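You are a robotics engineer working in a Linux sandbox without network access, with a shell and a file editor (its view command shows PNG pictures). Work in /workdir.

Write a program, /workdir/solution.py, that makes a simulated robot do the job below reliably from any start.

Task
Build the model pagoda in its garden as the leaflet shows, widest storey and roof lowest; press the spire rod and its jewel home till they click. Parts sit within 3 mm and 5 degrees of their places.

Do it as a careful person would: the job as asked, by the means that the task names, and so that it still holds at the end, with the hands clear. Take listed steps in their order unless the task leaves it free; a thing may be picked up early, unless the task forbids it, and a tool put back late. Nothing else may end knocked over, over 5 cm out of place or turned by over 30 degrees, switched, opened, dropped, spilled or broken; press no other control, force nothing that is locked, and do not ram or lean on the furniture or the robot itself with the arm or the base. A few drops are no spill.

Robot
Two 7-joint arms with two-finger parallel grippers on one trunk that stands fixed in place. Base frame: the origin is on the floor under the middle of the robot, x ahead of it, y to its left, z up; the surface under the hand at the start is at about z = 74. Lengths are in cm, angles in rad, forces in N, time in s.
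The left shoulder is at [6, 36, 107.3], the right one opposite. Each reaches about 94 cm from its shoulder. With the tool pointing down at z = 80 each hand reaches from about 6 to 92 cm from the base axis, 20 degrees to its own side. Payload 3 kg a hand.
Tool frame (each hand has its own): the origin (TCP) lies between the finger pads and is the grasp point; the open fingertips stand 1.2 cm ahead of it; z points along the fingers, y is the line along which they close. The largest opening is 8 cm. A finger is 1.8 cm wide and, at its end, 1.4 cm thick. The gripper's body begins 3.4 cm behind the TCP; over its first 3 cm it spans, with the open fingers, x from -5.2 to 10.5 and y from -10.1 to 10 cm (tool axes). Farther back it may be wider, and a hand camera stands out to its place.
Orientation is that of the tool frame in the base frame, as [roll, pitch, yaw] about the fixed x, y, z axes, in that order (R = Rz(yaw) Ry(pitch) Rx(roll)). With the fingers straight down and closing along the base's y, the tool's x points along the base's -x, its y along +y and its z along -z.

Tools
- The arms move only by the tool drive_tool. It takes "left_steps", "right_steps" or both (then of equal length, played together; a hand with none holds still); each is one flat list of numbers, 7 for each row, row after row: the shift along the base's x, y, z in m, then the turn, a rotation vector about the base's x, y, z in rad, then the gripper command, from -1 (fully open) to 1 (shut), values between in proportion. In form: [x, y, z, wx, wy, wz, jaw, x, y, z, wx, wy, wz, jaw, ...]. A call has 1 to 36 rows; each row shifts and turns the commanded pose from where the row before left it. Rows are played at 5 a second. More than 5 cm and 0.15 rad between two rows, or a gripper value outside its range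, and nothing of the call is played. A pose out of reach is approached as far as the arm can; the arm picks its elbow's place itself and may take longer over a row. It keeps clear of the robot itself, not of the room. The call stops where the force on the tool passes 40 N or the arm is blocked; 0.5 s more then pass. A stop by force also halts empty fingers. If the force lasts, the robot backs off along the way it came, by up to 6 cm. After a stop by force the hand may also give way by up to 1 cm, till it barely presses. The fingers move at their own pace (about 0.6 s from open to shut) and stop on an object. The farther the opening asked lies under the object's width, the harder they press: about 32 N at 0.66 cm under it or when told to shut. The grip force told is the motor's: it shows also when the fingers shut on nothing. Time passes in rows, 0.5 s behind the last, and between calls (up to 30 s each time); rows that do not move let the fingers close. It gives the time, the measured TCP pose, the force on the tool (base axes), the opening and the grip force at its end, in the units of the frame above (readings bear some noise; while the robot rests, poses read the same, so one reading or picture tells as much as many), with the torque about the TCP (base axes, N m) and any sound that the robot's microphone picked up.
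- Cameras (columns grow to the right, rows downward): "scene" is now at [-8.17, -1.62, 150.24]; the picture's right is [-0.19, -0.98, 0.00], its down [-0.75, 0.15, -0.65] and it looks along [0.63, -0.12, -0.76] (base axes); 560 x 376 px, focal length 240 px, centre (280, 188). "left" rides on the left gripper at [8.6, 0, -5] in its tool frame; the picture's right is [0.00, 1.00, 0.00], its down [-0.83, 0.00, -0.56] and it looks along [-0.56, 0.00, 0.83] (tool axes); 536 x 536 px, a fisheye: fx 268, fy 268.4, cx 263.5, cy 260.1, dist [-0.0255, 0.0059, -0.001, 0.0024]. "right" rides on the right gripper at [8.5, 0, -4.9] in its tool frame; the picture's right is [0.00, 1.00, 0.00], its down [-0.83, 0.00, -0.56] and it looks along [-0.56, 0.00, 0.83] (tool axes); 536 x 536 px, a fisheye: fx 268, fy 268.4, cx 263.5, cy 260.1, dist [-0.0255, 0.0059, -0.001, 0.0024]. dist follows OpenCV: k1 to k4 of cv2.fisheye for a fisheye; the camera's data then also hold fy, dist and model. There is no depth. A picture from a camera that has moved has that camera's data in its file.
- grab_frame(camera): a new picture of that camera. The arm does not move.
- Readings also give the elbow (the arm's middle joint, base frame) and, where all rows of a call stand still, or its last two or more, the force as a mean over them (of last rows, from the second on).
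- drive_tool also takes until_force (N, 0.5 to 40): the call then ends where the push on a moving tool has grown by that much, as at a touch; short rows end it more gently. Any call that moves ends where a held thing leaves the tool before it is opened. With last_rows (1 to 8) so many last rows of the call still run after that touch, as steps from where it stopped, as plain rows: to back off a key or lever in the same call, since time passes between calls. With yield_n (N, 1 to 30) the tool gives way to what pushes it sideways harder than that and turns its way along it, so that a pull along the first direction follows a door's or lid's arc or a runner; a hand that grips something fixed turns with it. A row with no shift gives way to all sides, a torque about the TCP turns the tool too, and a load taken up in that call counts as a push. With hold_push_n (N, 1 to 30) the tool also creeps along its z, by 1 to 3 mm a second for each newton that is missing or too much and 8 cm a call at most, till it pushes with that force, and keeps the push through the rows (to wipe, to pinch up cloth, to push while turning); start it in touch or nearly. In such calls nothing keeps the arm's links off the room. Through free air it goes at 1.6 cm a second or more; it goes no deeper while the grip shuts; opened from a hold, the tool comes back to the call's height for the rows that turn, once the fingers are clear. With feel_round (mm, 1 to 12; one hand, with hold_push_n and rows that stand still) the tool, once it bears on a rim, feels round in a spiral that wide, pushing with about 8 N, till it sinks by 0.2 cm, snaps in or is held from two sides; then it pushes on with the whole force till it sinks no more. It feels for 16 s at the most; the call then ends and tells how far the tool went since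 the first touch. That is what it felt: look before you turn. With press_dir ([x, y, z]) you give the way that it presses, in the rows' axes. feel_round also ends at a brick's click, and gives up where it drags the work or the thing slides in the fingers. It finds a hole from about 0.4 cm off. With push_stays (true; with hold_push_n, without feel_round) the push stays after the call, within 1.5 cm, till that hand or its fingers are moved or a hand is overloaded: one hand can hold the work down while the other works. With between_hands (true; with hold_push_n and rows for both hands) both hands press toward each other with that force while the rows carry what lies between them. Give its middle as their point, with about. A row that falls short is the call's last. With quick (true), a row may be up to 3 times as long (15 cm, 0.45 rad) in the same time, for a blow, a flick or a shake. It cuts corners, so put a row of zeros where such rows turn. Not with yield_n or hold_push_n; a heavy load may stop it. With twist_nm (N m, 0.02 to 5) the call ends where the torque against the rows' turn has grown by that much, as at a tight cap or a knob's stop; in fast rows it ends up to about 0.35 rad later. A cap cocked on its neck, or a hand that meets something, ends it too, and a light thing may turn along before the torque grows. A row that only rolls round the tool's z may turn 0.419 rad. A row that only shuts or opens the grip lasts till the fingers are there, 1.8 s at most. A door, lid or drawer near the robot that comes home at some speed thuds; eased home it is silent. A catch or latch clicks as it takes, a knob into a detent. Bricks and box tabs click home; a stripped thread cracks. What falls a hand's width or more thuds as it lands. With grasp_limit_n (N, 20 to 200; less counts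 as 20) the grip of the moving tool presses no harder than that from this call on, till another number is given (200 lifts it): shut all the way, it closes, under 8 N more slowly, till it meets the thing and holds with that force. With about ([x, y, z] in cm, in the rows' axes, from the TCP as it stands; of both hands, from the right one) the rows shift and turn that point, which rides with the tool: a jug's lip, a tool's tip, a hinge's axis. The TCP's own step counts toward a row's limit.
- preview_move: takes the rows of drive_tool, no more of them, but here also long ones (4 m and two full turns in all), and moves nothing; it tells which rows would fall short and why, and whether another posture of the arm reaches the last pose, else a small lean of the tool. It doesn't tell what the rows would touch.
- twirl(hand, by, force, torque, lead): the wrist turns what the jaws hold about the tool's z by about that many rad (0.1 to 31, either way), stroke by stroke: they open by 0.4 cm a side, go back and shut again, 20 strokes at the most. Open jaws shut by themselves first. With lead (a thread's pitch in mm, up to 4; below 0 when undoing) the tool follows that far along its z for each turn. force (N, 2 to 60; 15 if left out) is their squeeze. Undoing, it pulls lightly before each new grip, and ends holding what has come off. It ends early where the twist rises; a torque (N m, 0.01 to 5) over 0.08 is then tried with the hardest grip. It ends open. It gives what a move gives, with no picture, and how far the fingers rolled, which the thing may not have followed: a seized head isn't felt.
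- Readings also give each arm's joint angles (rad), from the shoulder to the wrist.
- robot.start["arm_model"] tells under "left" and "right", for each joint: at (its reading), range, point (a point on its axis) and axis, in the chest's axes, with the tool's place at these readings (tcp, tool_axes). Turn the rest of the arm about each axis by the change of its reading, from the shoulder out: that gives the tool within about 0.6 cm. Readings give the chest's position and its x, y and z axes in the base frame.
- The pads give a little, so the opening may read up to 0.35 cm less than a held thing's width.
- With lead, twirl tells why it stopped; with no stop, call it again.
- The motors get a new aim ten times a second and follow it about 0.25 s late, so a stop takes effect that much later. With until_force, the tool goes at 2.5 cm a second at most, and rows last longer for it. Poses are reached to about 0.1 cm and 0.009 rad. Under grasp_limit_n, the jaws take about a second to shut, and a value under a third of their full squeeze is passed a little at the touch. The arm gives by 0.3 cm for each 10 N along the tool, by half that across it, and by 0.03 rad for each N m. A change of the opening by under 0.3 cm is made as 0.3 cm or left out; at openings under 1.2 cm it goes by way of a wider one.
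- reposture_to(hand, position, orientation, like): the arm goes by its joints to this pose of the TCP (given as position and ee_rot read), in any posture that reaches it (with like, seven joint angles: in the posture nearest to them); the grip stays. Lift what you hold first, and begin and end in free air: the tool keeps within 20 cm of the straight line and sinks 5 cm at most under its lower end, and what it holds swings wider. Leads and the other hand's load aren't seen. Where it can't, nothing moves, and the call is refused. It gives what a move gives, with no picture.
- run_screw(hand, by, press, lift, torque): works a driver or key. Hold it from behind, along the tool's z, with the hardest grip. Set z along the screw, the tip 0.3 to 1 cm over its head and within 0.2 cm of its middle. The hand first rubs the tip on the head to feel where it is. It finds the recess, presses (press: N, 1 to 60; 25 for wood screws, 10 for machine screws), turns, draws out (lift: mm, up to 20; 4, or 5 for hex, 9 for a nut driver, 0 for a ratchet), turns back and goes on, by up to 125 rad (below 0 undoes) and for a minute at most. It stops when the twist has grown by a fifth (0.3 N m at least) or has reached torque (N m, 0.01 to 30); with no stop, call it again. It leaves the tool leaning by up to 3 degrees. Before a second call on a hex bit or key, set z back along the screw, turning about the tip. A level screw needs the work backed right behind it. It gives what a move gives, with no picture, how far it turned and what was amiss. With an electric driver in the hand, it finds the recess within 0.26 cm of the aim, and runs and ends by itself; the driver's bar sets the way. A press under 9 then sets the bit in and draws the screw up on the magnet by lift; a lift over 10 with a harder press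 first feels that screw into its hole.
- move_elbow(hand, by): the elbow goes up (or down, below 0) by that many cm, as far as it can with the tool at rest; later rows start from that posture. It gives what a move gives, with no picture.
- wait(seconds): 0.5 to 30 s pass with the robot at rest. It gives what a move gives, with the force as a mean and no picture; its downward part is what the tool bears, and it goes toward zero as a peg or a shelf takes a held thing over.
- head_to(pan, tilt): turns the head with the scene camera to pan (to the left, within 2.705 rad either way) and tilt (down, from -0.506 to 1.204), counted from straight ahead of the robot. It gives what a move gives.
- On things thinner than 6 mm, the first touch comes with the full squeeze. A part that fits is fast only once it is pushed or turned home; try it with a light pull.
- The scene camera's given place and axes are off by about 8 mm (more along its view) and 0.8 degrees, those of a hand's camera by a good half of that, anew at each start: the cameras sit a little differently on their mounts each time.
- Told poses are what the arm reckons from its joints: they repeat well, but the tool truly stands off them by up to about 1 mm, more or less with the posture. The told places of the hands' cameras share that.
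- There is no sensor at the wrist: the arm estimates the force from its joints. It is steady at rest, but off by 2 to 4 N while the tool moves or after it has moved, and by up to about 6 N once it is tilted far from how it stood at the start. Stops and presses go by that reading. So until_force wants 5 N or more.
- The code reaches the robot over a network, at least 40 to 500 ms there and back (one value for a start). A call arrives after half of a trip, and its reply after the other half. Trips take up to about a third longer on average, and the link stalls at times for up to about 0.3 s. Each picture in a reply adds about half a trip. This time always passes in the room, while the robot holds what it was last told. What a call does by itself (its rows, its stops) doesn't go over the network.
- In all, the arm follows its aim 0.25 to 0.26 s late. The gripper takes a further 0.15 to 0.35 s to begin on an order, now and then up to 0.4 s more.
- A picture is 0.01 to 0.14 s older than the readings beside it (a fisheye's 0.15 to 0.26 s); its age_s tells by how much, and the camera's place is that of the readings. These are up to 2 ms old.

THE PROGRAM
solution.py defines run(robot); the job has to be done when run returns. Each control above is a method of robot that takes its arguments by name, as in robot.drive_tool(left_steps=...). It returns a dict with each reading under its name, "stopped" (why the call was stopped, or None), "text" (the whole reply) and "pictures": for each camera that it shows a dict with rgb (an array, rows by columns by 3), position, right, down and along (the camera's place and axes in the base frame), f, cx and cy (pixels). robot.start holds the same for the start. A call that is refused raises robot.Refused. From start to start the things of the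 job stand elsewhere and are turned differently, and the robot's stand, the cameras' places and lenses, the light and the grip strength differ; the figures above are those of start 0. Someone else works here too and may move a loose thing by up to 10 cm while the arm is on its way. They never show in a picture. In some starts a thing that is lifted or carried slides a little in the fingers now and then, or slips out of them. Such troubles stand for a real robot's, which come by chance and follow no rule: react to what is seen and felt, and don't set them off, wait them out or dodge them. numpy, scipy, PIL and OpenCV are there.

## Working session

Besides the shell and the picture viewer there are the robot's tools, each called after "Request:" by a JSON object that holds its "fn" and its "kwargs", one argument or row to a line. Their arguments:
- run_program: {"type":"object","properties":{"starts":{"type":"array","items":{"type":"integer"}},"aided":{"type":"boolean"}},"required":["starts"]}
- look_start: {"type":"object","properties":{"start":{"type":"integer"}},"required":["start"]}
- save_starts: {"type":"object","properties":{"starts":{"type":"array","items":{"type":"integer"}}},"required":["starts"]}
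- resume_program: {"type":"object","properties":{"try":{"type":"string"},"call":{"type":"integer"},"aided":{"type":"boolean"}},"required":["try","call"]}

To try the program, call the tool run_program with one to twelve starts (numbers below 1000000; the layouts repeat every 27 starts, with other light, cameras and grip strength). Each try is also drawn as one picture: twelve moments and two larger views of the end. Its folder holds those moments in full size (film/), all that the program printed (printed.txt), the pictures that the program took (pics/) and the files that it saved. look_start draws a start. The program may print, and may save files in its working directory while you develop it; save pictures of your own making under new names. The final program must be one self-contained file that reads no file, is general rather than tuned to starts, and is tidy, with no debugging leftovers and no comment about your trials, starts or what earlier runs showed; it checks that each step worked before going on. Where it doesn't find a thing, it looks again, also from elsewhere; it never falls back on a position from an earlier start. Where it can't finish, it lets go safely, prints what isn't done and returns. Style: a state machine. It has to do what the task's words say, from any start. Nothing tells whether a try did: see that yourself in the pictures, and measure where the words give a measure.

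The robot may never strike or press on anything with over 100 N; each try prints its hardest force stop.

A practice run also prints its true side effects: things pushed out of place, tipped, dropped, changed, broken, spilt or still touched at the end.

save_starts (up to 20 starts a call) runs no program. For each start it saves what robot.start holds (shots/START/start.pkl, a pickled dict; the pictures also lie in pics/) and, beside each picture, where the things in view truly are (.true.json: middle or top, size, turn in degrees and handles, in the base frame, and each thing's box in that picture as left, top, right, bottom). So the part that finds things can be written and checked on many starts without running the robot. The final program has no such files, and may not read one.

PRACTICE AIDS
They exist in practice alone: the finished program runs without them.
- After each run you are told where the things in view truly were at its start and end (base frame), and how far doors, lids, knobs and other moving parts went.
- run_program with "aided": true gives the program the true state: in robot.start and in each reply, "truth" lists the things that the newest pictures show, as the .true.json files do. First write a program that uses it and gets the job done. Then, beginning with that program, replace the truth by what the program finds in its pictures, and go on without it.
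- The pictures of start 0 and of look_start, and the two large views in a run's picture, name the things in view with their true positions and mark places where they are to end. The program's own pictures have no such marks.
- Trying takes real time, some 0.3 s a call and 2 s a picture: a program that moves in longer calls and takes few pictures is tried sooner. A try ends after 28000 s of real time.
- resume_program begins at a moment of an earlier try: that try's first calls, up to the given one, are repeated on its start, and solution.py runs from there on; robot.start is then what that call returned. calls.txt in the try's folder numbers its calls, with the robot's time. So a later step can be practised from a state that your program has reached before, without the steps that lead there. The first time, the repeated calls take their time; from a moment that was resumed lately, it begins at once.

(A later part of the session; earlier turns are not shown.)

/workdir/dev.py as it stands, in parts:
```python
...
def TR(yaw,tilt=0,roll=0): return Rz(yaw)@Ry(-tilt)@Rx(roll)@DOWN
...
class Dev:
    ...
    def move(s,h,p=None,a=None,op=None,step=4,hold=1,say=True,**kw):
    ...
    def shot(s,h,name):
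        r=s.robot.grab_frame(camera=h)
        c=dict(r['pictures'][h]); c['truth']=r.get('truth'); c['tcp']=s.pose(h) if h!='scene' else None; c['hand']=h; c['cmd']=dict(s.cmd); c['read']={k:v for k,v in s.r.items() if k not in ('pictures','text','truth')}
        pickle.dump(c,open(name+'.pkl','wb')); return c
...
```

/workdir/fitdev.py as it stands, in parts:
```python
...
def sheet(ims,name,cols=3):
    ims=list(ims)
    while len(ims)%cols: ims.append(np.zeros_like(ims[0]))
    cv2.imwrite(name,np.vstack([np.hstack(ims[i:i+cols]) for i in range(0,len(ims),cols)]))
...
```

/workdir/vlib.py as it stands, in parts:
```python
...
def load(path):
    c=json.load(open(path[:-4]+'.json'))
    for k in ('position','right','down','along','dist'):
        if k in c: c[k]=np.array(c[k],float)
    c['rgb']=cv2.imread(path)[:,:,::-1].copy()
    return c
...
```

```bash
cd /workdir; cat fitdev.py; cat solution.py; ls runs/011_start0; cat runs/011_start0/printed.txt | tail -60
```

```text
"""development fitter: shapes with free dimensions"""
import numpy as np, cv2, pickle
from scipy.spatial.transform import Rotation as Rot
from scipy.spatial import ConvexHull
from vlib import project, rays
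np.set_printoptions(precision=3,suppress=True,linewidth=170)
def rect(hx,hy,z,cx=0,cy=0): return np.array([[cx+hx,cy+hy,z],[cx-hx,cy+hy,z],[cx-hx,cy-hy,z],[cx+hx,cy-hy,z]],float)
def circ(r,z,n=24): a=np.arange(n)*2*np.pi/n; return np.stack([r*np.cos(a),r*np.sin(a),np.full(n,z)],1)
class Shape:
    def __init__(s): s.P=[];s.T=[];s.solids=[];s.lat=[]
    def line(s,a,b,n=6):
        a=np.array(a,float);b=np.array(b,float); t=(np.arange(n)+1)/(n+1)
        s.P.append(a+(b-a)*t[:,None]); s.T.append(np.tile((b-a)/np.linalg.norm(b-a),(n,1)))
    def loop(s,V,n=6):
        for i in range(len(V)): s.line(V[i],V[(i+1)%len(V)],n)
    def solid(s,V): s.solids.append(np.vstack(V))
    def frustum(s,A,B,n=6,m=2,la=True,lb=True):
        s.solid([A,B])
        if la: s.loop(A,n)
        if lb: s.loop(B,n)
        if m:
            for a,b in zip(A,B): s.line(a,b,m)
    def ring(s,r,z,n=24): s.loop(circ(r/np.cos(np.pi/n),z,n),1)
    def cone(s,r0,z0,r1,z1,n=4):
        s.solid([circ(r0,z0),circ(r1,z1)])
        for t in (np.arange(n)+.5)/n: s.lat.append([r0+(r1-r0)*t,z0+(z1-z0)*t,(r1-r0)/(z1-z0)])
    def samples(s,C):
        P=list(s.P);T=list(s.T)
        if s.lat:
            r,z,k=np.array(s.lat).T; rho=np.hypot(*C[:2]); c=np.clip((r+k*(C[2]-z))/rho,-1,1)
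            for sg in (1,-1):
                a=np.arctan2(C[1],C[0])+sg*np.arccos(c); bad=np.where(abs(c)>=1,np.nan,0)
                P.append(np.stack([r*np.cos(a),r*np.sin(a),z+bad],1)); t=np.stack([k*np.cos(a),k*np.sin(a),np.ones_like(a)],1); T.append(t/np.linalg.norm(t,axis=1)[:,None])
        return np.vstack(P),np.vstack(T)
    def hidden(s,C,P,eps=0.012):
        h=np.zeros(len(P),bool); P=np.nan_to_num(P)
        for V in s.solids:
            E=ConvexHull(V).equations; a=E[:,:3]@C+E[:,3]+eps; b=(P-C)@E[:,:3].T
            t=-a/np.where(abs(b)<1e-9,1e-9,b)
            h|=np.where(b<0,t,0).max(1)<np.where(b>=0,t,1).min(1).clip(max=1)
        return h
def pose(v): return Rot.from_rotvec(v[3:6]).as_matrix(),np.array(v[:3])
def corrected(c,m,off=0):
    c=dict(c); A=np.stack([c['right'],c['down'],c['along']],1); u,_,vt=np.linalg.svd(A); A=u@vt
    c['position']=c['position']+A@m[:3]+off; A=A@Rot.from_rotvec(m[3:6]).as_matrix(); c['right'],c['down'],c['along']=A.T
    if len(m)>6:
        c['f']=c['f']*(1+m[6]); c['fy']=c['fy']*(1+m[6]); c['cx']=c['cx']+m[7]*268; c['cy']=c['cy']+m[8]*268; c['dist']=c['dist']+[m[9],0,0,0]
    return c
def measure(c,uv,nrm,R,thr=2.0):
    if 'img' not in c: c['img']=cv2.GaussianBlur(c['rgb'].astype(np.float32),(0,0),0.6)
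    s=np.arange(-R-1,R+1.01,0.25); tg=np.stack([-nrm[:,1],nrm[:,0]],1); prof=0
    for k in (-1,0,1):
        m=(uv[:,None]+s[None,:,None]*nrm[:,None]+k*tg[:,None]).astype(np.float32)
        prof=prof+cv2.remap(c['img'],m[...,0],m[...,1],cv2.INTER_CUBIC)/3
    g=np.linalg.norm(prof[:,4:]-prof[:,:-4],axis=2); s=s[2:-2]
    pk=(g[:,1:-1]>=g[:,:-2])&(g[:,1:-1]>g[:,2:])&(g[:,1:-1]>thr)
    sc=np.sqrt(g[:,1:-1])*pk*np.exp(-0.5*(s[1:-1]/(0.6*R))**2); i=sc.argmax(1)+1; j=np.arange(len(i))
    a,b,d=g[j,i-1],g[j,i],g[j,i+1]
    return s[i]+0.25*0.5*(a-d)/np.minimum(a-2*b+d,-1e-6),np.where(sc.max(1)>0,b,0)
def free_mask(c,uv):
    ok=(np.hypot(uv[:,0]-263.5,uv[:,1]-260)<285)&(uv.min(1)>8)&(uv.max(1)<528)&(uv[:,1]<385)
    return ok&~((uv[:,1]>322)&(abs(abs(uv[:,0]-263.5)-125)<55))
def fit(par,sig,views,camf,bodyf,radii,verbose=True,mask=free_mask):
    """par: dict name->array; sig: prior sd; camf(par,i)->camera; bodyf(par,i)->[(shape,R,t)]"""
    keys=[k for k in sig]; x=np.concatenate([np.ravel(par[k]) for k in keys]).astype(float); x0=x.copy()
    sd=np.concatenate([np.broadcast_to(sig[k],np.shape(par[k])).ravel() for k in keys]).astype(float)
    def un(x):
        p=dict(par); i=0
        for k in keys:
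            n=np.size(par[k]); p[k]=x[i:i+n].reshape(np.shape(par[k])) if np.ndim(par[k]) else x[i]; i+=n
        return p
    def proj(p,i,full=False):
        c=camf(p,i); B=bodyf(p,i); X=[];TT=[]
        for sh,R,t in B:
            P,T=sh.samples((c['position']-t)@R); X.append(P@R.T+t); TT.append(T@R.T)
        X=np.vstack(X); uv=project(c,X)
        if not full: return uv
        t=project(c,X+0.01*np.vstack(TT))-uv; l=np.linalg.norm(t,axis=1); ok=np.isfinite(l)&(l*np.linalg.norm(X-c['position'],axis=1)>0.01*268*0.3); t/=l[:,None]
        for sh,R,tt in B: ok&=~sh.hidden((c['position']-tt)@R,(X-tt)@R)
        return uv,np.stack([-t[:,1],t[:,0]],1),ok&mask(c,np.nan_to_num(uv))
    free=np.where(sd>0)[0]
    for R in radii:
        p=un(x); D=[]
        for i,c in enumerate(views):
            uv,n,ok=proj(p,i,True); r,g=measure(c,uv[ok],n[ok],R); D.append((uv,n,ok,r,g))
        J=np.zeros((sum(len(d[3]) for d in D),len(free)))
        for a,j in enumerate(free):
            y=x.copy(); y[j]+=1e-4; q=un(y)
            J[:,a]=np.nan_to_num(np.concatenate([((proj(q,i)-d[0])*d[1]).sum(1)[d[2]] for i,d in enumerate(D)])/1e-4)
        r=np.concatenate([d[3] for d in D]); g=np.concatenate([d[4] for d in D]); dx=np.zeros(len(free))
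        for it in range(6):
            e=r-J@dx; w=np.minimum(g/12,1)/(1+(e/(0.2*R))**2)**2/0.5**2
            H=J.T@(J*w[:,None])+np.diag(1/sd[free]**2); dx=np.linalg.solve(H,J.T@(w*r)+(x0-x)[free]/sd[free]**2)
        x[free]+=dx
    s=np.zeros(len(x)); s[free]=np.sqrt(np.diag(np.linalg.inv(H))); p=un(x)
    if verbose:
        print('n',len(r),'found',(g>0).mean().round(2),'med|e|',np.median(abs(e[g>0])).round(3),'in.7',((abs(e)<0.7)&(g>0)).mean().round(2))
        for k in keys: print('  ',k,np.round(p[k],3) if np.size(p[k])<14 else '\n'+str(np.round(p[k],3)),'+-',np.round(un(s)[k],3) if np.size(p[k])<14 else '')
    def draw(i,size=540,pad=12):
        uv,n,ok=proj(p,i,True); uv=uv[ok]; r,g=measure(views[i],uv,n[ok],1.5)
        c=(uv.min(0)+uv.max(0))/2; h=(uv.max(0)-uv.min(0)).max()/2+pad; k=size/2/h
        M=np.array([[k,0,size/2-k*c[0]],[0,k,size/2-k*c[1]]]); im=cv2.warpAffine(views[i]['rgb'][:,:,::-1],M,(size,size),flags=cv2.INTER_CUBIC)
        im=cv2.convertScaleAbs(im,alpha=1.4)
        for q,a,b in zip(uv*k+M[:,2],r,g): cv2.circle(im,tuple(int(v) for v in np.round(q*16)),20,(0,255,0) if b>0 and abs(a)<0.6 else (255,0,255),-1,cv2.LINE_AA,4)
        return im[::-1,::-1]
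    return p,draw
def sheet(ims,name,cols=3):
    ims=list(ims)
    while len(ims)%cols: ims.append(np.zeros_like(ims[0]))
    cv2.imwrite(name,np.vstack([np.hstack(ims[i:i+cols]) for i in range(0,len(ims),cols)]))
from functools import lru_cache
@lru_cache(64)
def garden(g):
    gx,gy,gz,ox,oy,oz,px,ph,pz,bh,bz,bt,bc,lx,ly,lh,tx,ty,th,sx,shx,shy=g
    s=Shape(); s.frustum(rect(ox,oy,0),rect(ox,oy,oz),14,2); s.loop(rect(gx,gy,max(gz,oz)*0+oz),14)
    s.solids[-1]=np.vstack([rect(ox,oy,0),rect(ox,oy,min(gz,oz))])
    s.frustum(rect(ph,ph,gz,px),rect(ph,ph,pz,px),10,2)
    s.frustum(rect(bh,bh,pz,px),rect(bh,bh,bc,px),8,2); s.frustum(rect(bh,bh,bc,px),rect(bt,bt,bz,px),8,0,la=False)
    for y in(-ly,ly): s.loop(rect(lh,lh,gz,lx,y),3)
    s.loop(rect(th,th,gz,tx,ty),3); s.loop(rect(shx,shy,gz,sx),5)
    return s
GN='gx gy gz ox oy oz px ph pz bh bz bt bc lx ly lh tx ty th sx shx shy'.split()
def lathe(prof,rings=(),n=3):
    s=Shape()
    for (r0,z0),(r1,z1) in zip(prof,prof[1:]):
        if z1>z0: s.cone(r0,z0,r1,z1,max(1,int((z1-z0)*n+.5)))
    for r,z in rings: s.ring(r,z,16)
    return s
def rodshape(r=.27,L=6.8): return lathe([(r,0),(r,L)],[(r-.05,0),(r-.05,L)],4)
def toproof(g=(4.7,1.15,2.7,4.1,.3,.95,.2)):
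    e,c,z0,z1,h,ez,up=g
    s=Shape(); s.frustum(rect(c,c,z0),rect(c,c,z1),5,3); s.loop(rect(h,h,z1),2)
    u=np.linspace(-1,1,9)
    for k in range(4):
        R=Rot.from_euler('z',90*k,degrees=True).as_matrix()
        Q=np.stack([np.full(9,e),u*e,ez+up*u*u],1)@R.T
        for a,b in zip(Q,Q[1:]): s.line(a,b,2)
    s.solid([rect(e-.05,e-.05,ez-.05),rect(c,c,z0)])
    return s
import sys; sys.path.insert(0,'/workdir')
from dev import *
def run(robot):
    d=Dev(robot); h='right'
    def pick(h,p,a,op,name,lift=5):
        p=np.array(p); R=TR(*np.r_[a,0][:2])
        d.move(h,[p[0],p[1],95],a,op=op,say=False); d.move(h,p-R[:,2]*4,say=False); d.shot(h,name+'_hover')
        d.move(h,p,step=1); d.move(h,op=0,hold=4); d.move(h,p+[0,0,lift],step=1,hold=2); d.shot(h,name+'_held')
    d.move('left',[50,35,105],[0,0])
    pick(h,[54.3,-52.76,77.2],[42,0],6.5,'roof')
    d.move(h,[52,-40,100],[-45,-45]); d.move(h,[50,-15,100],[-90,-90],hold=2); d.shot(h,'roof_level')
    d.cam_at('left',[50,7,98],[-90,56],hold=2); d.shot('left','under1')
    d.move(h,[50,-15,100],[-90,-20],hold=2); d.shot('left','under2')
    d.move('left',[50,25,105],[0,0])
    d.move(h,[54.3,-52.76,90],[42,0]); 
    d.move(h,[54.3,-52.76,77.2],step=1); d.move(h,op=6.5,hold=3); d.move(h,[54.3,-52.76,95])
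    h='left'
    pick(h,[38.1,14.2,78.3],[48,0],4.5,'lantern')
    d.move(h,[38.1,14.2,78.3],step=1); d.move(h,op=4.5,hold=3); d.shot(h,'lantern_free'); d.move(h,[38.1,14.2,90])
    pick(h,[88.1,20,80.2],[0,25],4.5,'tree')
    d.move(h,[60,25,95],[0,25]); d.shot(h,'tree2')
    d.move(h,[60,25,80.2],step=1);  d.move(h,op=4.5,hold=3); d.shot(h,'tree_free'); d.move(h,[58,25,90])
    pick(h,[60,25,80.0],[0,0],4.5,'treev')
    d.move(h,[60,25,80.0],step=1);  d.move(h,op=4.5,hold=3); d.shot(h,'treev_free'); d.move(h,[60,25,90])
calls.txt
film
film.png
lantern_free.pkl
lantern_held.pkl
lantern_hover.pkl
pics
printed.txt
roof_held.pkl
roof_hover.pkl
roof_level.pkl
solution.py
tree2.pkl
tree_free.pkl
tree_held.pkl
tree_hover.pkl
treev_free.pkl
treev_held.pkl
treev_hover.pkl
under1.pkl
under2.pkl
left [ 50.  35. 105.] 1.5 -> [49.96, 35.02, 104.98] [3.141, -0.002, 3.142] F [-0.5, -0.7, -0.6] op 8.01 0.1 None 2.0 {}
right [ 54.3  -52.76  77.2 ] 1.7 -> [54.24, -52.75, 77.17] [3.141, 0.003, -2.41] F [0.0, 0.9, 1.8] op 6.51 0.2 None 9.9 {}
right [ 54.3  -52.76  77.2 ] 2.4 -> [54.25, -52.76, 77.17] [-3.14, 0.002, -2.41] F [-1.5, 1.5, 2.4] op 4.38 32.3 None 12.2 {}
right [ 54.3  -52.76  82.2 ] 3.3 -> [54.21, -52.77, 82.25] [-3.14, 0.002, -2.412] F [-0.6, 1.5, 0.6] op 4.38 32.1 None 14.6 {}
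right [ 52. -40. 100.] 5.6 -> [51.92, -40.03, 100.07] [3.138, -0.791, 2.359] F [0.1, 1.6, 0.4] op 4.38 31.2 None 19.2 {}
right [ 50. -15. 100.] 4.5 -> [49.95, -15.03, 100.0] [0.874, -1.571, -2.443] F [1.6, 3.3, 0.1] op 4.38 31.9 None 22.4 {}
left [ 50.    -1.95 102.33] 5.2 -> [50.01, -1.97, 102.32] [3.142, 0.975, 1.573] F [-3.5, 0.3, -1.4] op 8.01 0.1 None 27.4 {}
right [ 50. -15. 100.] 4.5 -> [49.94, -14.98, 100.03] [3.138, -0.352, 1.567] F [-0.5, 2.2, -0.2] op 4.38 32.1 None 31.4 {}
left [ 50.  25. 105.] 4.7 -> [49.94, 25.1, 104.99] [3.14, 0.004, 3.14] F [-0.7, -1.3, -0.5] op 8.01 0.1 None 36.1 {}
right [ 54.3  -52.76  90.  ] 5.7 -> [54.27, -52.85, 89.96] [3.138, -0.002, -2.409] F [-0.3, 0.6, 2.5] op 4.38 32.1 None 41.0 {}
right [ 54.3  -52.76  77.2 ] 5.1 -> [54.26, -52.82, 77.21] [3.138, 0.0, -2.409] F [-0.6, 1.6, 2.6] op 4.38 31.8 None 44.7 {}
right [ 54.3  -52.76  77.2 ] 2.4 -> [54.26, -52.82, 77.21] [3.136, 0.0, -2.409] F [-0.2, 1.4, 2.4] op 6.48 0.0 None 46.9 {}
right [ 54.3  -52.76  95.  ] 1.5 -> [54.19, -52.83, 95.03] [3.138, -0.002, -2.409] F [0.6, 0.5, 1.1] op 6.48 0.1 None 49.1 {}
left [38.1 14.2 78.3] 1.6 -> [38.08, 14.3, 78.22] [-3.14, 0.004, -2.304] F [-1.1, 0.8, -0.2] op 4.5 0.1 None 56.4 {}
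left [38.1 14.2 78.3] 2.4 -> [38.07, 14.31, 78.21] [-3.14, 0.004, -2.304] F [-1.0, 0.8, -0.2] op 2.19 31.7 None 58.8 {}
left [38.1 14.2 83.3] 2.8 -> [38.07, 14.29, 83.23] [-3.14, 0.004, -2.304] F [-0.1, -0.6, -0.9] op 2.19 32.3 None 61.1 {}
left [38.1 14.2 78.3] 2.6 -> [38.11, 14.29, 78.21] [-3.14, 0.004, -2.304] F [-0.5, -0.2, -0.5] op 2.19 32.1 None 64.0 {}
left [38.1 14.2 78.3] 2.0 -> [38.1, 14.3, 78.22] [-3.14, 0.004, -2.304] F [-0.5, -0.2, -0.3] op 4.47 0.1 None 66.3 {}
left [38.1 14.2 90. ] 1.2 -> [38.06, 14.25, 89.91] [-3.14, 0.004, -2.304] F [-0.4, 0.1, -1.3] op 4.47 0.1 None 68.9 {}
left [88.1 20.  80.2] 1.6 -> [88.15, 20.17, 80.06] [3.14, 0.438, 3.141] F [-2.2, -0.3, 1.2] op 4.47 0.1 None 77.5 {}
left [88.1 20.  80.2] 2.6 -> [88.16, 20.18, 80.2] [3.142, 0.44, 3.141] F [-0.2, -0.7, 3.6] op 2.49 31.7 None 80.0 {}
left [88.1 20.  85.2] 3.0 -> [88.14, 20.16, 85.11] [3.142, 0.438, 3.141] F [-0.5, -0.3, 1.0] op 2.49 32.1 None 82.3 {}
left [60. 25. 95.] 4.4 -> [60.03, 25.12, 94.83] [3.14, 0.438, 3.141] F [-0.5, -1.5, 0.7] op 2.49 32.0 None 86.1 {}
left [60.  25.  80.2] 6.5 -> [60.1, 25.05, 80.2] [3.142, 0.44, 3.141] F [-1.2, -0.4, 4.7] op 2.49 31.6 None 91.1 {}
left [60.  25.  80.2] 2.8 -> [60.08, 25.06, 79.96] [3.142, 0.44, 3.141] F [-1.2, -1.1, 2.1] op 4.5 0.0 None 93.3 {}
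left [58. 25. 90.] 2.3 -> [58.01, 25.08, 89.81] [3.142, 0.44, 3.141] F [-1.3, -0.4, 0.1] op 4.5 0.0 None 95.9 {}
left [60. 25. 80.] 1.3 -> [60.06, 25.12, 79.78] [-3.136, 0.0, 3.14] F [-0.3, 0.8, -1.0] op 4.5 0.0 None 102.5 {}
left [60. 25. 80.] 1.6 -> [60.06, 25.13, 79.79] [-3.136, 0.0, 3.14] F [-0.2, 0.9, -1.0] op 0.0 23.5 None 105.1 {}
left [60. 25. 85.] 2.1 -> [60.05, 25.09, 84.84] [-3.136, 0.0, 3.14] F [-0.6, 0.1, -0.9] op 0.0 23.1 None 107.6 {}
left [60. 25. 80.] 2.0 -> [60.05, 25.06, 79.75] [-3.136, 0.0, 3.14] F [1.1, -0.3, -0.8] op 0.0 23.5 None 110.5 {}
left [60. 25. 80.] 1.6 -> [60.05, 25.06, 79.77] [-3.136, 0.0, 3.14] F [1.1, -0.3, -0.8] op 4.53 0.0 None 112.9 {}
left [60. 25. 90.] 1.6 -> [60.01, 25.11, 89.84] [-3.136, 0.0, -3.142] F [0.2, -0.2, -0.4] op 4.53 0.1 None 115.4 {}
```

```bash
cd /workdir; cat > v/s1.py <<'E'
import pickle,cv2,numpy as np
from fitdev import sheet
ims=[]
for n in 'tree_hover tree_held tree2 tree_free under1 under2'.split():
    c=pickle.load(open('runs/011_start0/%s.pkl'%n,'rb')); im=c['rgb'][::-1,::-1,::-1].copy(); cv2.putText(im,n,(5,15),0,.5,(0,255,255)); ims.append(im)
sheet(ims,'v/a.png')
E
PYTHONPATH=. python v/s1.py
```

```text
Traceback (most recent call last):
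  File "/workdir/v/s1.py", line 1, in <module>
    import pickle,cv2,numpy as np
ModuleNotFoundError: No module named 'cv2'
```

View /workdir/v/a.png

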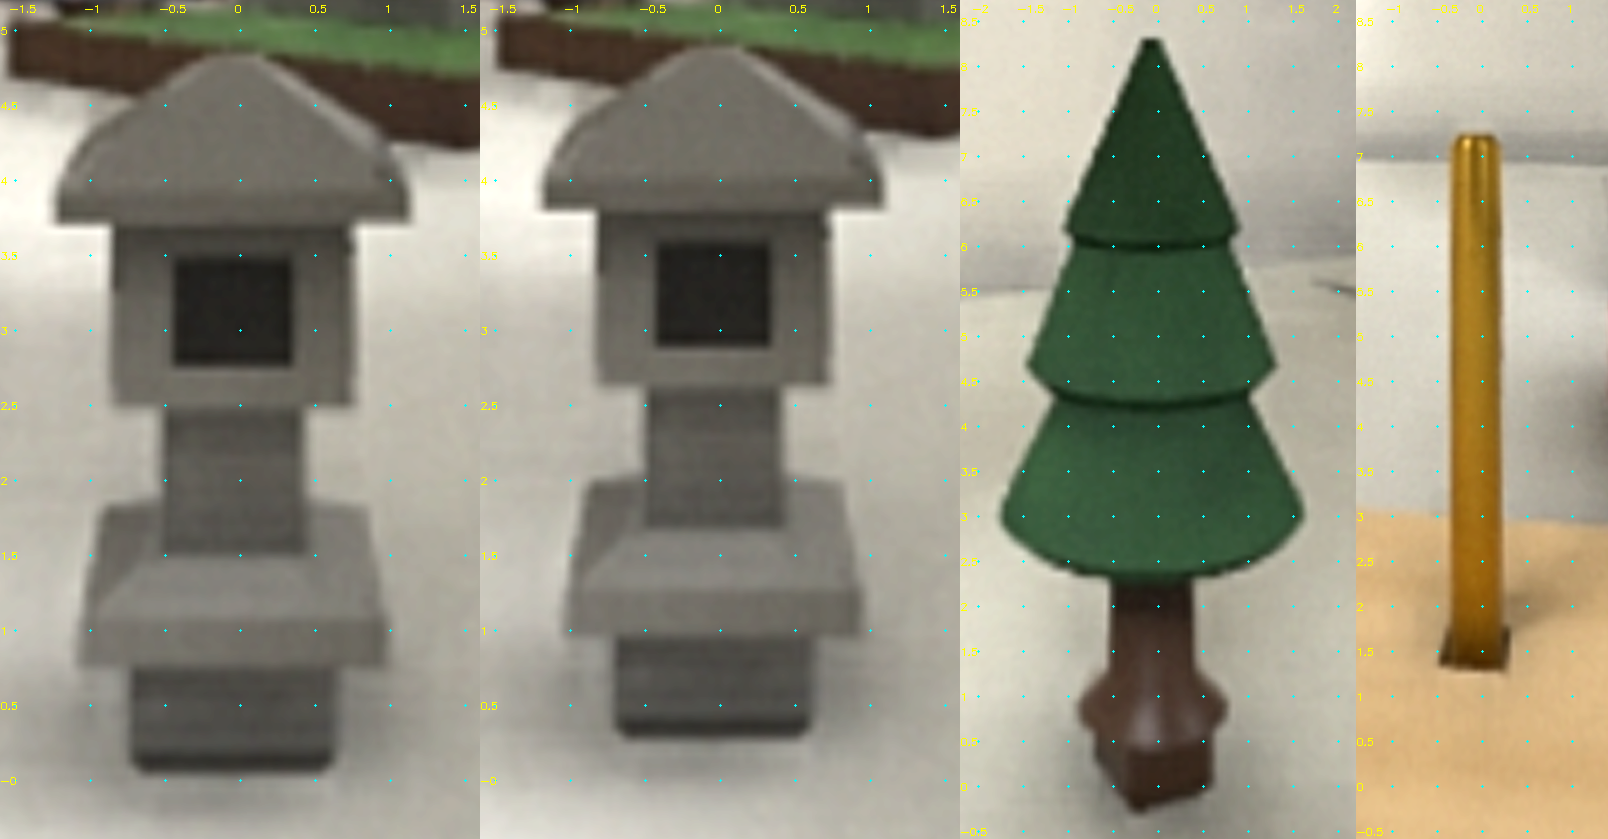

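```bash
cd /workdir; echo $PYTHONPATH; python - < v/s1.py
```

```text
(no output)
```

View /workdir/v/a.png

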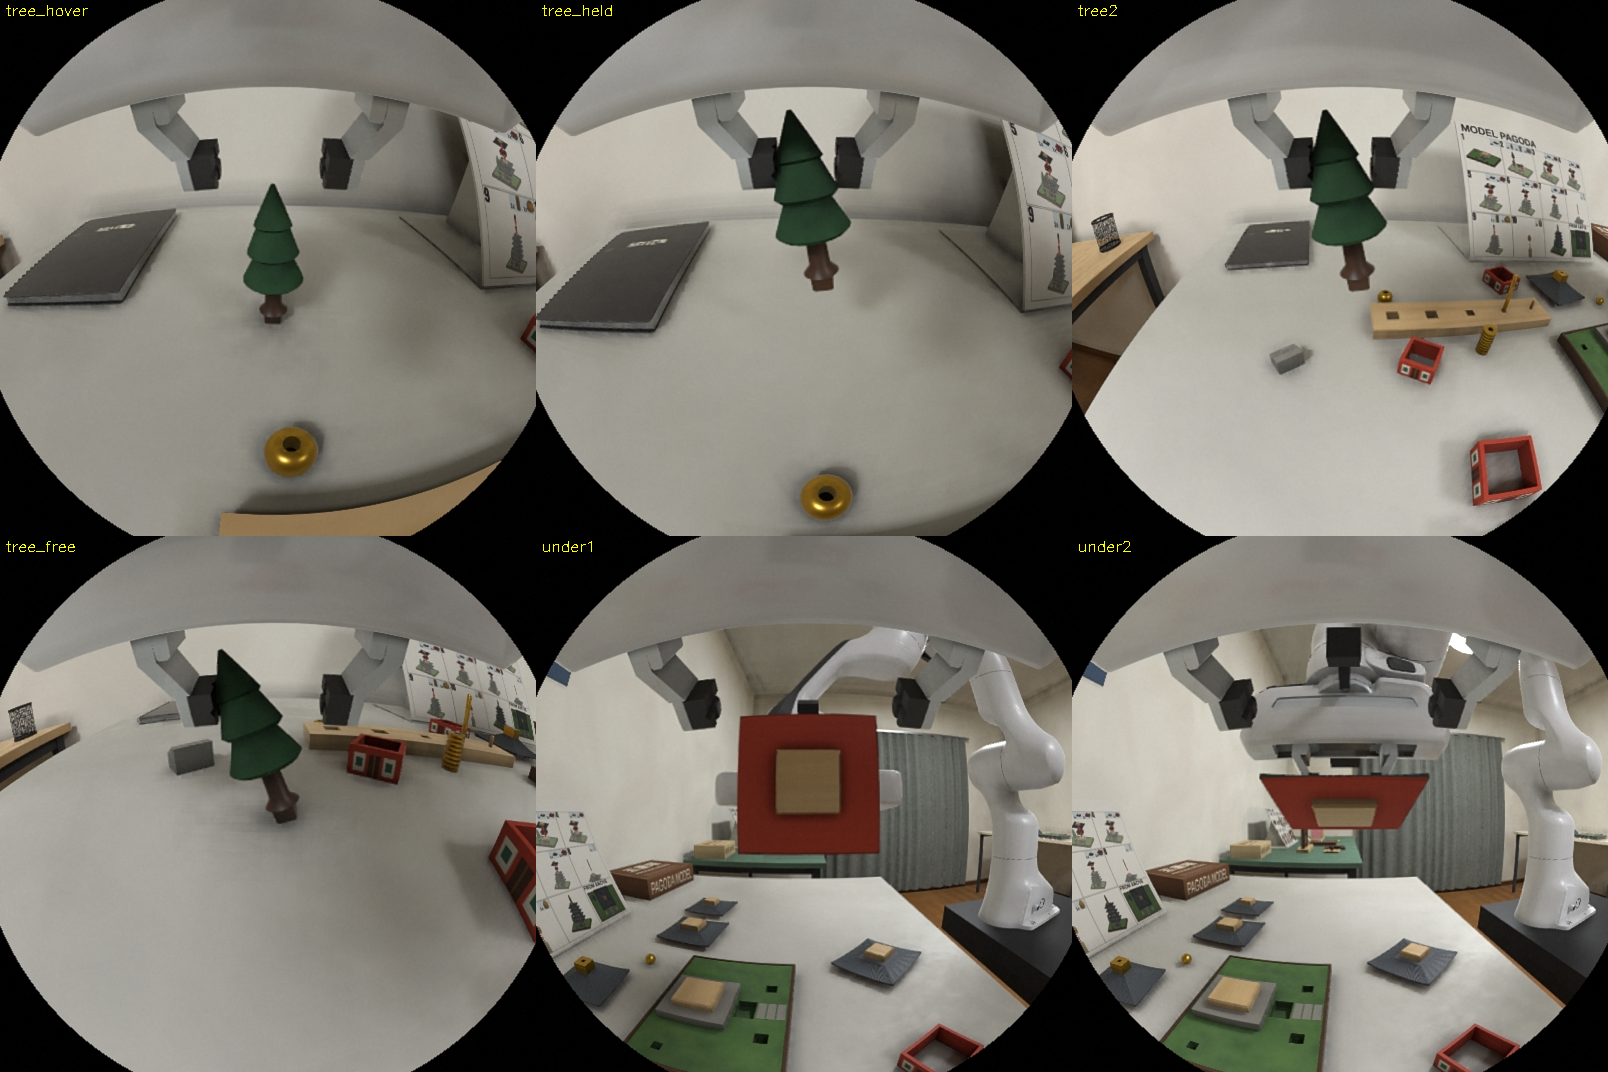

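```bash
cd /workdir; cat stats.py | head -30; python - <<'E'
import json,glob,numpy as np,pickle
t=json.load(open('shots/0/pics/000_scene.true.json')) if glob.glob('shots/0/pics/000_scene.true.json') else None
print(glob.glob('shots/0/pics/*'))
print(json.dumps(t)[:900])
s=pickle.load(open('shots/0/start.pkl','rb'))
print(s['arm_model']['right'])
E
```

```text
import json, pickle, numpy as np, collections
D=collections.defaultdict(list)
for s in range(27):
    seen={}
    for c in ('scene','right','left'):
        for t in json.load(open(f'shots/{s}/pics/000_{c}.true.json'))['things']:
            seen[(t['name'],tuple(t.get('centre',t.get('top',[0]))))]=t
    st=pickle.load(open(f'shots/{s}/start.pkl','rb'))
    print(s,len(seen),st['left_position'],st['right_position'],st['chest position'],st['pictures']['right']['f'],st['pictures']['right']['cx'],st['pictures']['right']['dist'], sorted(set(t['foot_top_z'][0] for t in seen.values())))
    for k,t in seen.items(): D[k[0]].append((s,t))
for n,L in D.items():
    C=np.array([t['centre'] for s,t in L]); S=np.array([t['size'] for s,t in L])
    print(n,len(L),C.min(0),C.max(0),S.min(0),S.max(0),set(t['tilt'] for s,t in L),set(k for s,t in L for k in t))
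for n,L in D.items():
    for s,t in L:
        if t['tilt'] or t['foot_top_z'][0]!=74.0: print(s,t)
['shots/0/pics/000_scene.png', 'shots/0/pics/000_left.json', 'shots/0/pics/000_left.png', 'shots/0/pics/000_scene.json', 'shots/0/pics/000_scene.true.json', 'shots/0/pics/000_right.true.json', 'shots/0/pics/000_right.png', 'shots/0/pics/000_left.true.json', 'shots/0/pics/000_right.json']
{"time_s": 0.0, "things": [{"name": "widest pagoda storey", "centre": [38.0, -6.1, 75.1], "size": [5.8, 5.8, 2.2], "yaw": -60.0, "tilt": 0, "foot_top_z": [74.0, 76.2], "box": [258, 211, 280, 233]}, {"name": "widest pagoda roof", "centre": [54.4, -52.7, 75.4], "size": [11.4, 11.4, 2.9], "yaw": 132.0, "tilt": 0, "foot_top_z": [74.0, 76.9], "box": [353, 158, 389, 186]}, {"name": "wide pagoda storey", "centre": [53.2, 12.2, 75.1], "size": [5.3, 5.3, 2.2], "yaw": 80.0, "tilt": 0, "foot_top_z": [74.0, 76.2], "box": [208, 190, 225, 204]}, {"name": "wide pagoda roof", "centre": [72.1, -36.2, 75.4], "size": [10.9, 10.9, 2.9], "yaw": -94.0, "tilt": 0, "foot_top_z": [74.0, 76.9], "box": [307, 140, 336, 159]}, {"name": "middling pagoda storey", "centre": [82.5, -1.4, 75.1], "size": [4.8, 4.8, 2.2], "yaw": -162.0, "tilt": 0, "foot_top_z": [74.0, 76.2], "box": [237, 138, 251, 150]}, {"name": "middling
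{'at': [0.21101, -0.17174, 0.09739, 2.35899, 0.01833, 0.95312, 0.29514], 'range': [[-2.86234, 2.86234], [-1.72788, 1.72788], [-2.86234, 2.86234], [0.10472, 3.03687], [-2.86234, 2.86234], [-0.57596, 3.12414], [-3.64774, 2.07694]], 'point': [[6.0, -36.0, 0.0], [6.0, -36.0, 0.0], [0.72, -37.13, 31.14], [8.46, -34.65, 32.54], [42.94, -23.99, 17.04], [42.94, -23.99, 17.04], [51.37, -21.44, 6.35]], 'axis': [[0.0, 0.0, 1.0], [-0.2095, 0.9778, 0.0], [-0.1671, -0.0358, 0.9853], [-0.3022, 0.9531, -0.0166], [0.7802, 0.2373, -0.5787], [-0.2921, 0.9564, -0.0016], [0.001, -0.0014, -1.0]], 'slides': [False, False, False, False, False, False, False], 'tcp': [51.38, -21.45, -3.65], 'tool_axes': [[-1.0, -0.0012, -0.001], [-0.0012, 1.0, -0.0014], [0.001, -0.0014, -1.0]]}
```

```bash
cd /workdir; python - <<'E'
import json,glob,numpy as np,pickle
T={}
for s in range(27):
    seen={}
    for c in ('scene','right','left'):
        for t in json.load(open(f'shots/{s}/pics/000_{c}.true.json'))['things']:
            seen[(t['name'],tuple(t['centre']))]=t
    T[s]=list(seen.values())
    far=[]
    for t in T[s]:
        x,y,z=t['centre']; d=min(np.hypot(x-6,y-36),np.hypot(x-6,y+36))
        if d>80: far.append('%s(%.0f,%.0f) %.0f'%(t['name'].replace('pagoda ',''),x,y,d))
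    print(s,len(T[s]),[t['centre'][:2] for t in T[s] if 'tree' in t['name']],'; '.join(far))
print(set(t['name'] for s in T for t in T[s]))
pickle.dump(T,open('truth27.pkl','wb'))
E
```

```text
0 16 [[88.1, 20.0]] middling storey(82,-1) 84; model tree(88,20) 84
1 16 [[66.7, 3.2]] widest storey(82,-2) 84
2 16 [[58.6, 9.4]] model lantern(80,4) 81; model lantern(85,13) 82
3 16 [[44.2, 7.1]] narrow storey(86,4) 86; model lantern(84,-2) 85
4 16 [[39.8, 27.0]] middling storey(83,6) 82; spire dome(84,-0) 86
5 16 [[82.2, 19.8]] model lantern(87,2) 88
6 16 [[86.9, 7.2]] narrowest storey(83,-12) 81; model tree(87,7) 86
7 16 [[60.2, 13.2]] 
8 16 [[93.2, 18.2]] widest storey(82,2) 83; model tree(93,18) 89; spire dome(85,17) 81
9 16 [[86.2, -0.7]] model tree(86,-1) 88; model stair(87,13) 84; spire dome(83,-14) 80
10 16 [[49.2, 14.8]] model lantern(82,5) 82; spire dome(81,-4) 82
11 16 [[45.9, 11.8]] widest storey(85,3) 86
12 16 [[43.2, 20.8]] narrowest storey(83,12) 80; model lantern(82,-6) 82; model lantern(82,1) 84; spire dome(83,-12) 81
13 16 [[61.1, 19.7]] middling storey(88,7) 87
14 16 [[66.0, 26.2]] widest storey(91,15) 87; model stair(88,28) 82
15 16 [[69.2, -0.4]] middling storey(86,9) 84; narrow storey(84,-10) 82; model lantern(82,3) 83
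16 16 [[56.3, 2.3]] widest storey(88,8) 87
17 16 [[86.5, 20.0]] wide storey(82,-4) 83; model tree(86,20) 82
18 16 [[44.4, -4.4]] narrowest storey(86,16) 83; model lantern(84,-3) 84
19 16 [[39.7, -6.1]] model stair(82,0) 84
20 16 [[67.4, 19.5]] narrowest storey(84,0) 86
21 16 [[81.5, -1.2]] model lantern(85,-9) 83; model tree(82,-1) 83
22 16 [[57.7, 12.6]] narrowest storey(83,-4) 83; model lantern(85,20) 80; model lantern(84,-12) 82
23 16 [[83.9, 23.4]] narrow storey(86,-3) 87; model lantern(87,-11) 85; ring stack(85,5) 85
24 16 [[83.5, -21.3]] narrow storey(83,-14) 80; narrowest storey(81,6) 81; model stair(85,-6) 84
25 16 [[50.1, -0.3]] narrow storey(84,14) 81; spire dome(81,6) 81
26 16 [[87.0, 19.4]] model lantern(84,-5) 84; model tree(87,19) 83; model stair(86,12) 84; ring stack(86,-18) 82
{'spire dome', 'narrow pagoda storey', 'narrowest pagoda storey', 'widest pagoda roof', 'middling pagoda storey', 'wide pagoda roof', 'wide pagoda storey', 'narrow pagoda roof', 'widest pagoda storey', 'middling pagoda roof', 'model lantern', 'ring stack', 'narrowest pagoda roof', 'model stair', 'model tree'}
```

```bash
cd /workdir; cat > solution.py <<'E'
import sys; sys.path.insert(0,'/workdir')
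from dev import *
def tree(r):
    return [(t['centre'],t['tilt'],t['yaw']) for t in r['truth'] if 'tree' in t['name']]
def run(robot):
    d=Dev(robot); h='left'
    d.move('right',[40,-45,105],[0,0],say=False)
    c=np.array(tree(robot.start)[0][0])
    plans={44.2:[(5.0,0),(5.25,0),(4.65,30)],39.8:[(6.7,0),(6.4,0),(6.15,30)],49.2:[(4.9,-30),(5.4,30),(6.7,30)]}[round(c[0],1)]
    for k,(z,tilt) in enumerate(plans):
        p=np.array([c[0],c[1],74+z]); a=[0,tilt]; R=TR(*a)
        d.move(h,[p[0],p[1],93],a,op=5.5,say=False); d.move(h,p+[0,0,5],say=False)
        r=robot.grab_frame(camera=h); t=tree(r); print('before',z,tilt,t)
        if not t or t[0][1]>3: break
        p[:2]=t[0][0][:2]
        d.move(h,p,step=1,until_force=8); d.shot(h,'open%d'%k); d.move(h,op=0,hold=4); d.move(h,p+[0,0,3],step=1,hold=2,say=False); s=d.shot(h,'held%d'%k); print('held',tree(s))
        d.move(h,p+[0,0,0.03],step=1,say=False); d.move(h,op=5.5,hold=3,say=False); d.move(h,p+[0,0,6],step=2,say=False)
    d.move(h,[45,36,95],[0,0],op=3,say=False)
    for a in ([0,0],[0,30],[0,-45]):
        d.move(h,[45,36,80],a,say=False); d.move(h,[45,36,75.9],say=False,step=1)
        for z in np.arange(75.7 if a[1] else 75.4,74.7,-0.15):
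            r=d.move(h,[45,36,z],say=False); print(a,round(z,2),r['left_position'][2],r['left_force'])
            if r['left_force'][2]>9: break
        d.move(h,[45,36,80],say=False)
        if round(c[0],1)!=44.2: break
E
```

```text
(no output)
```

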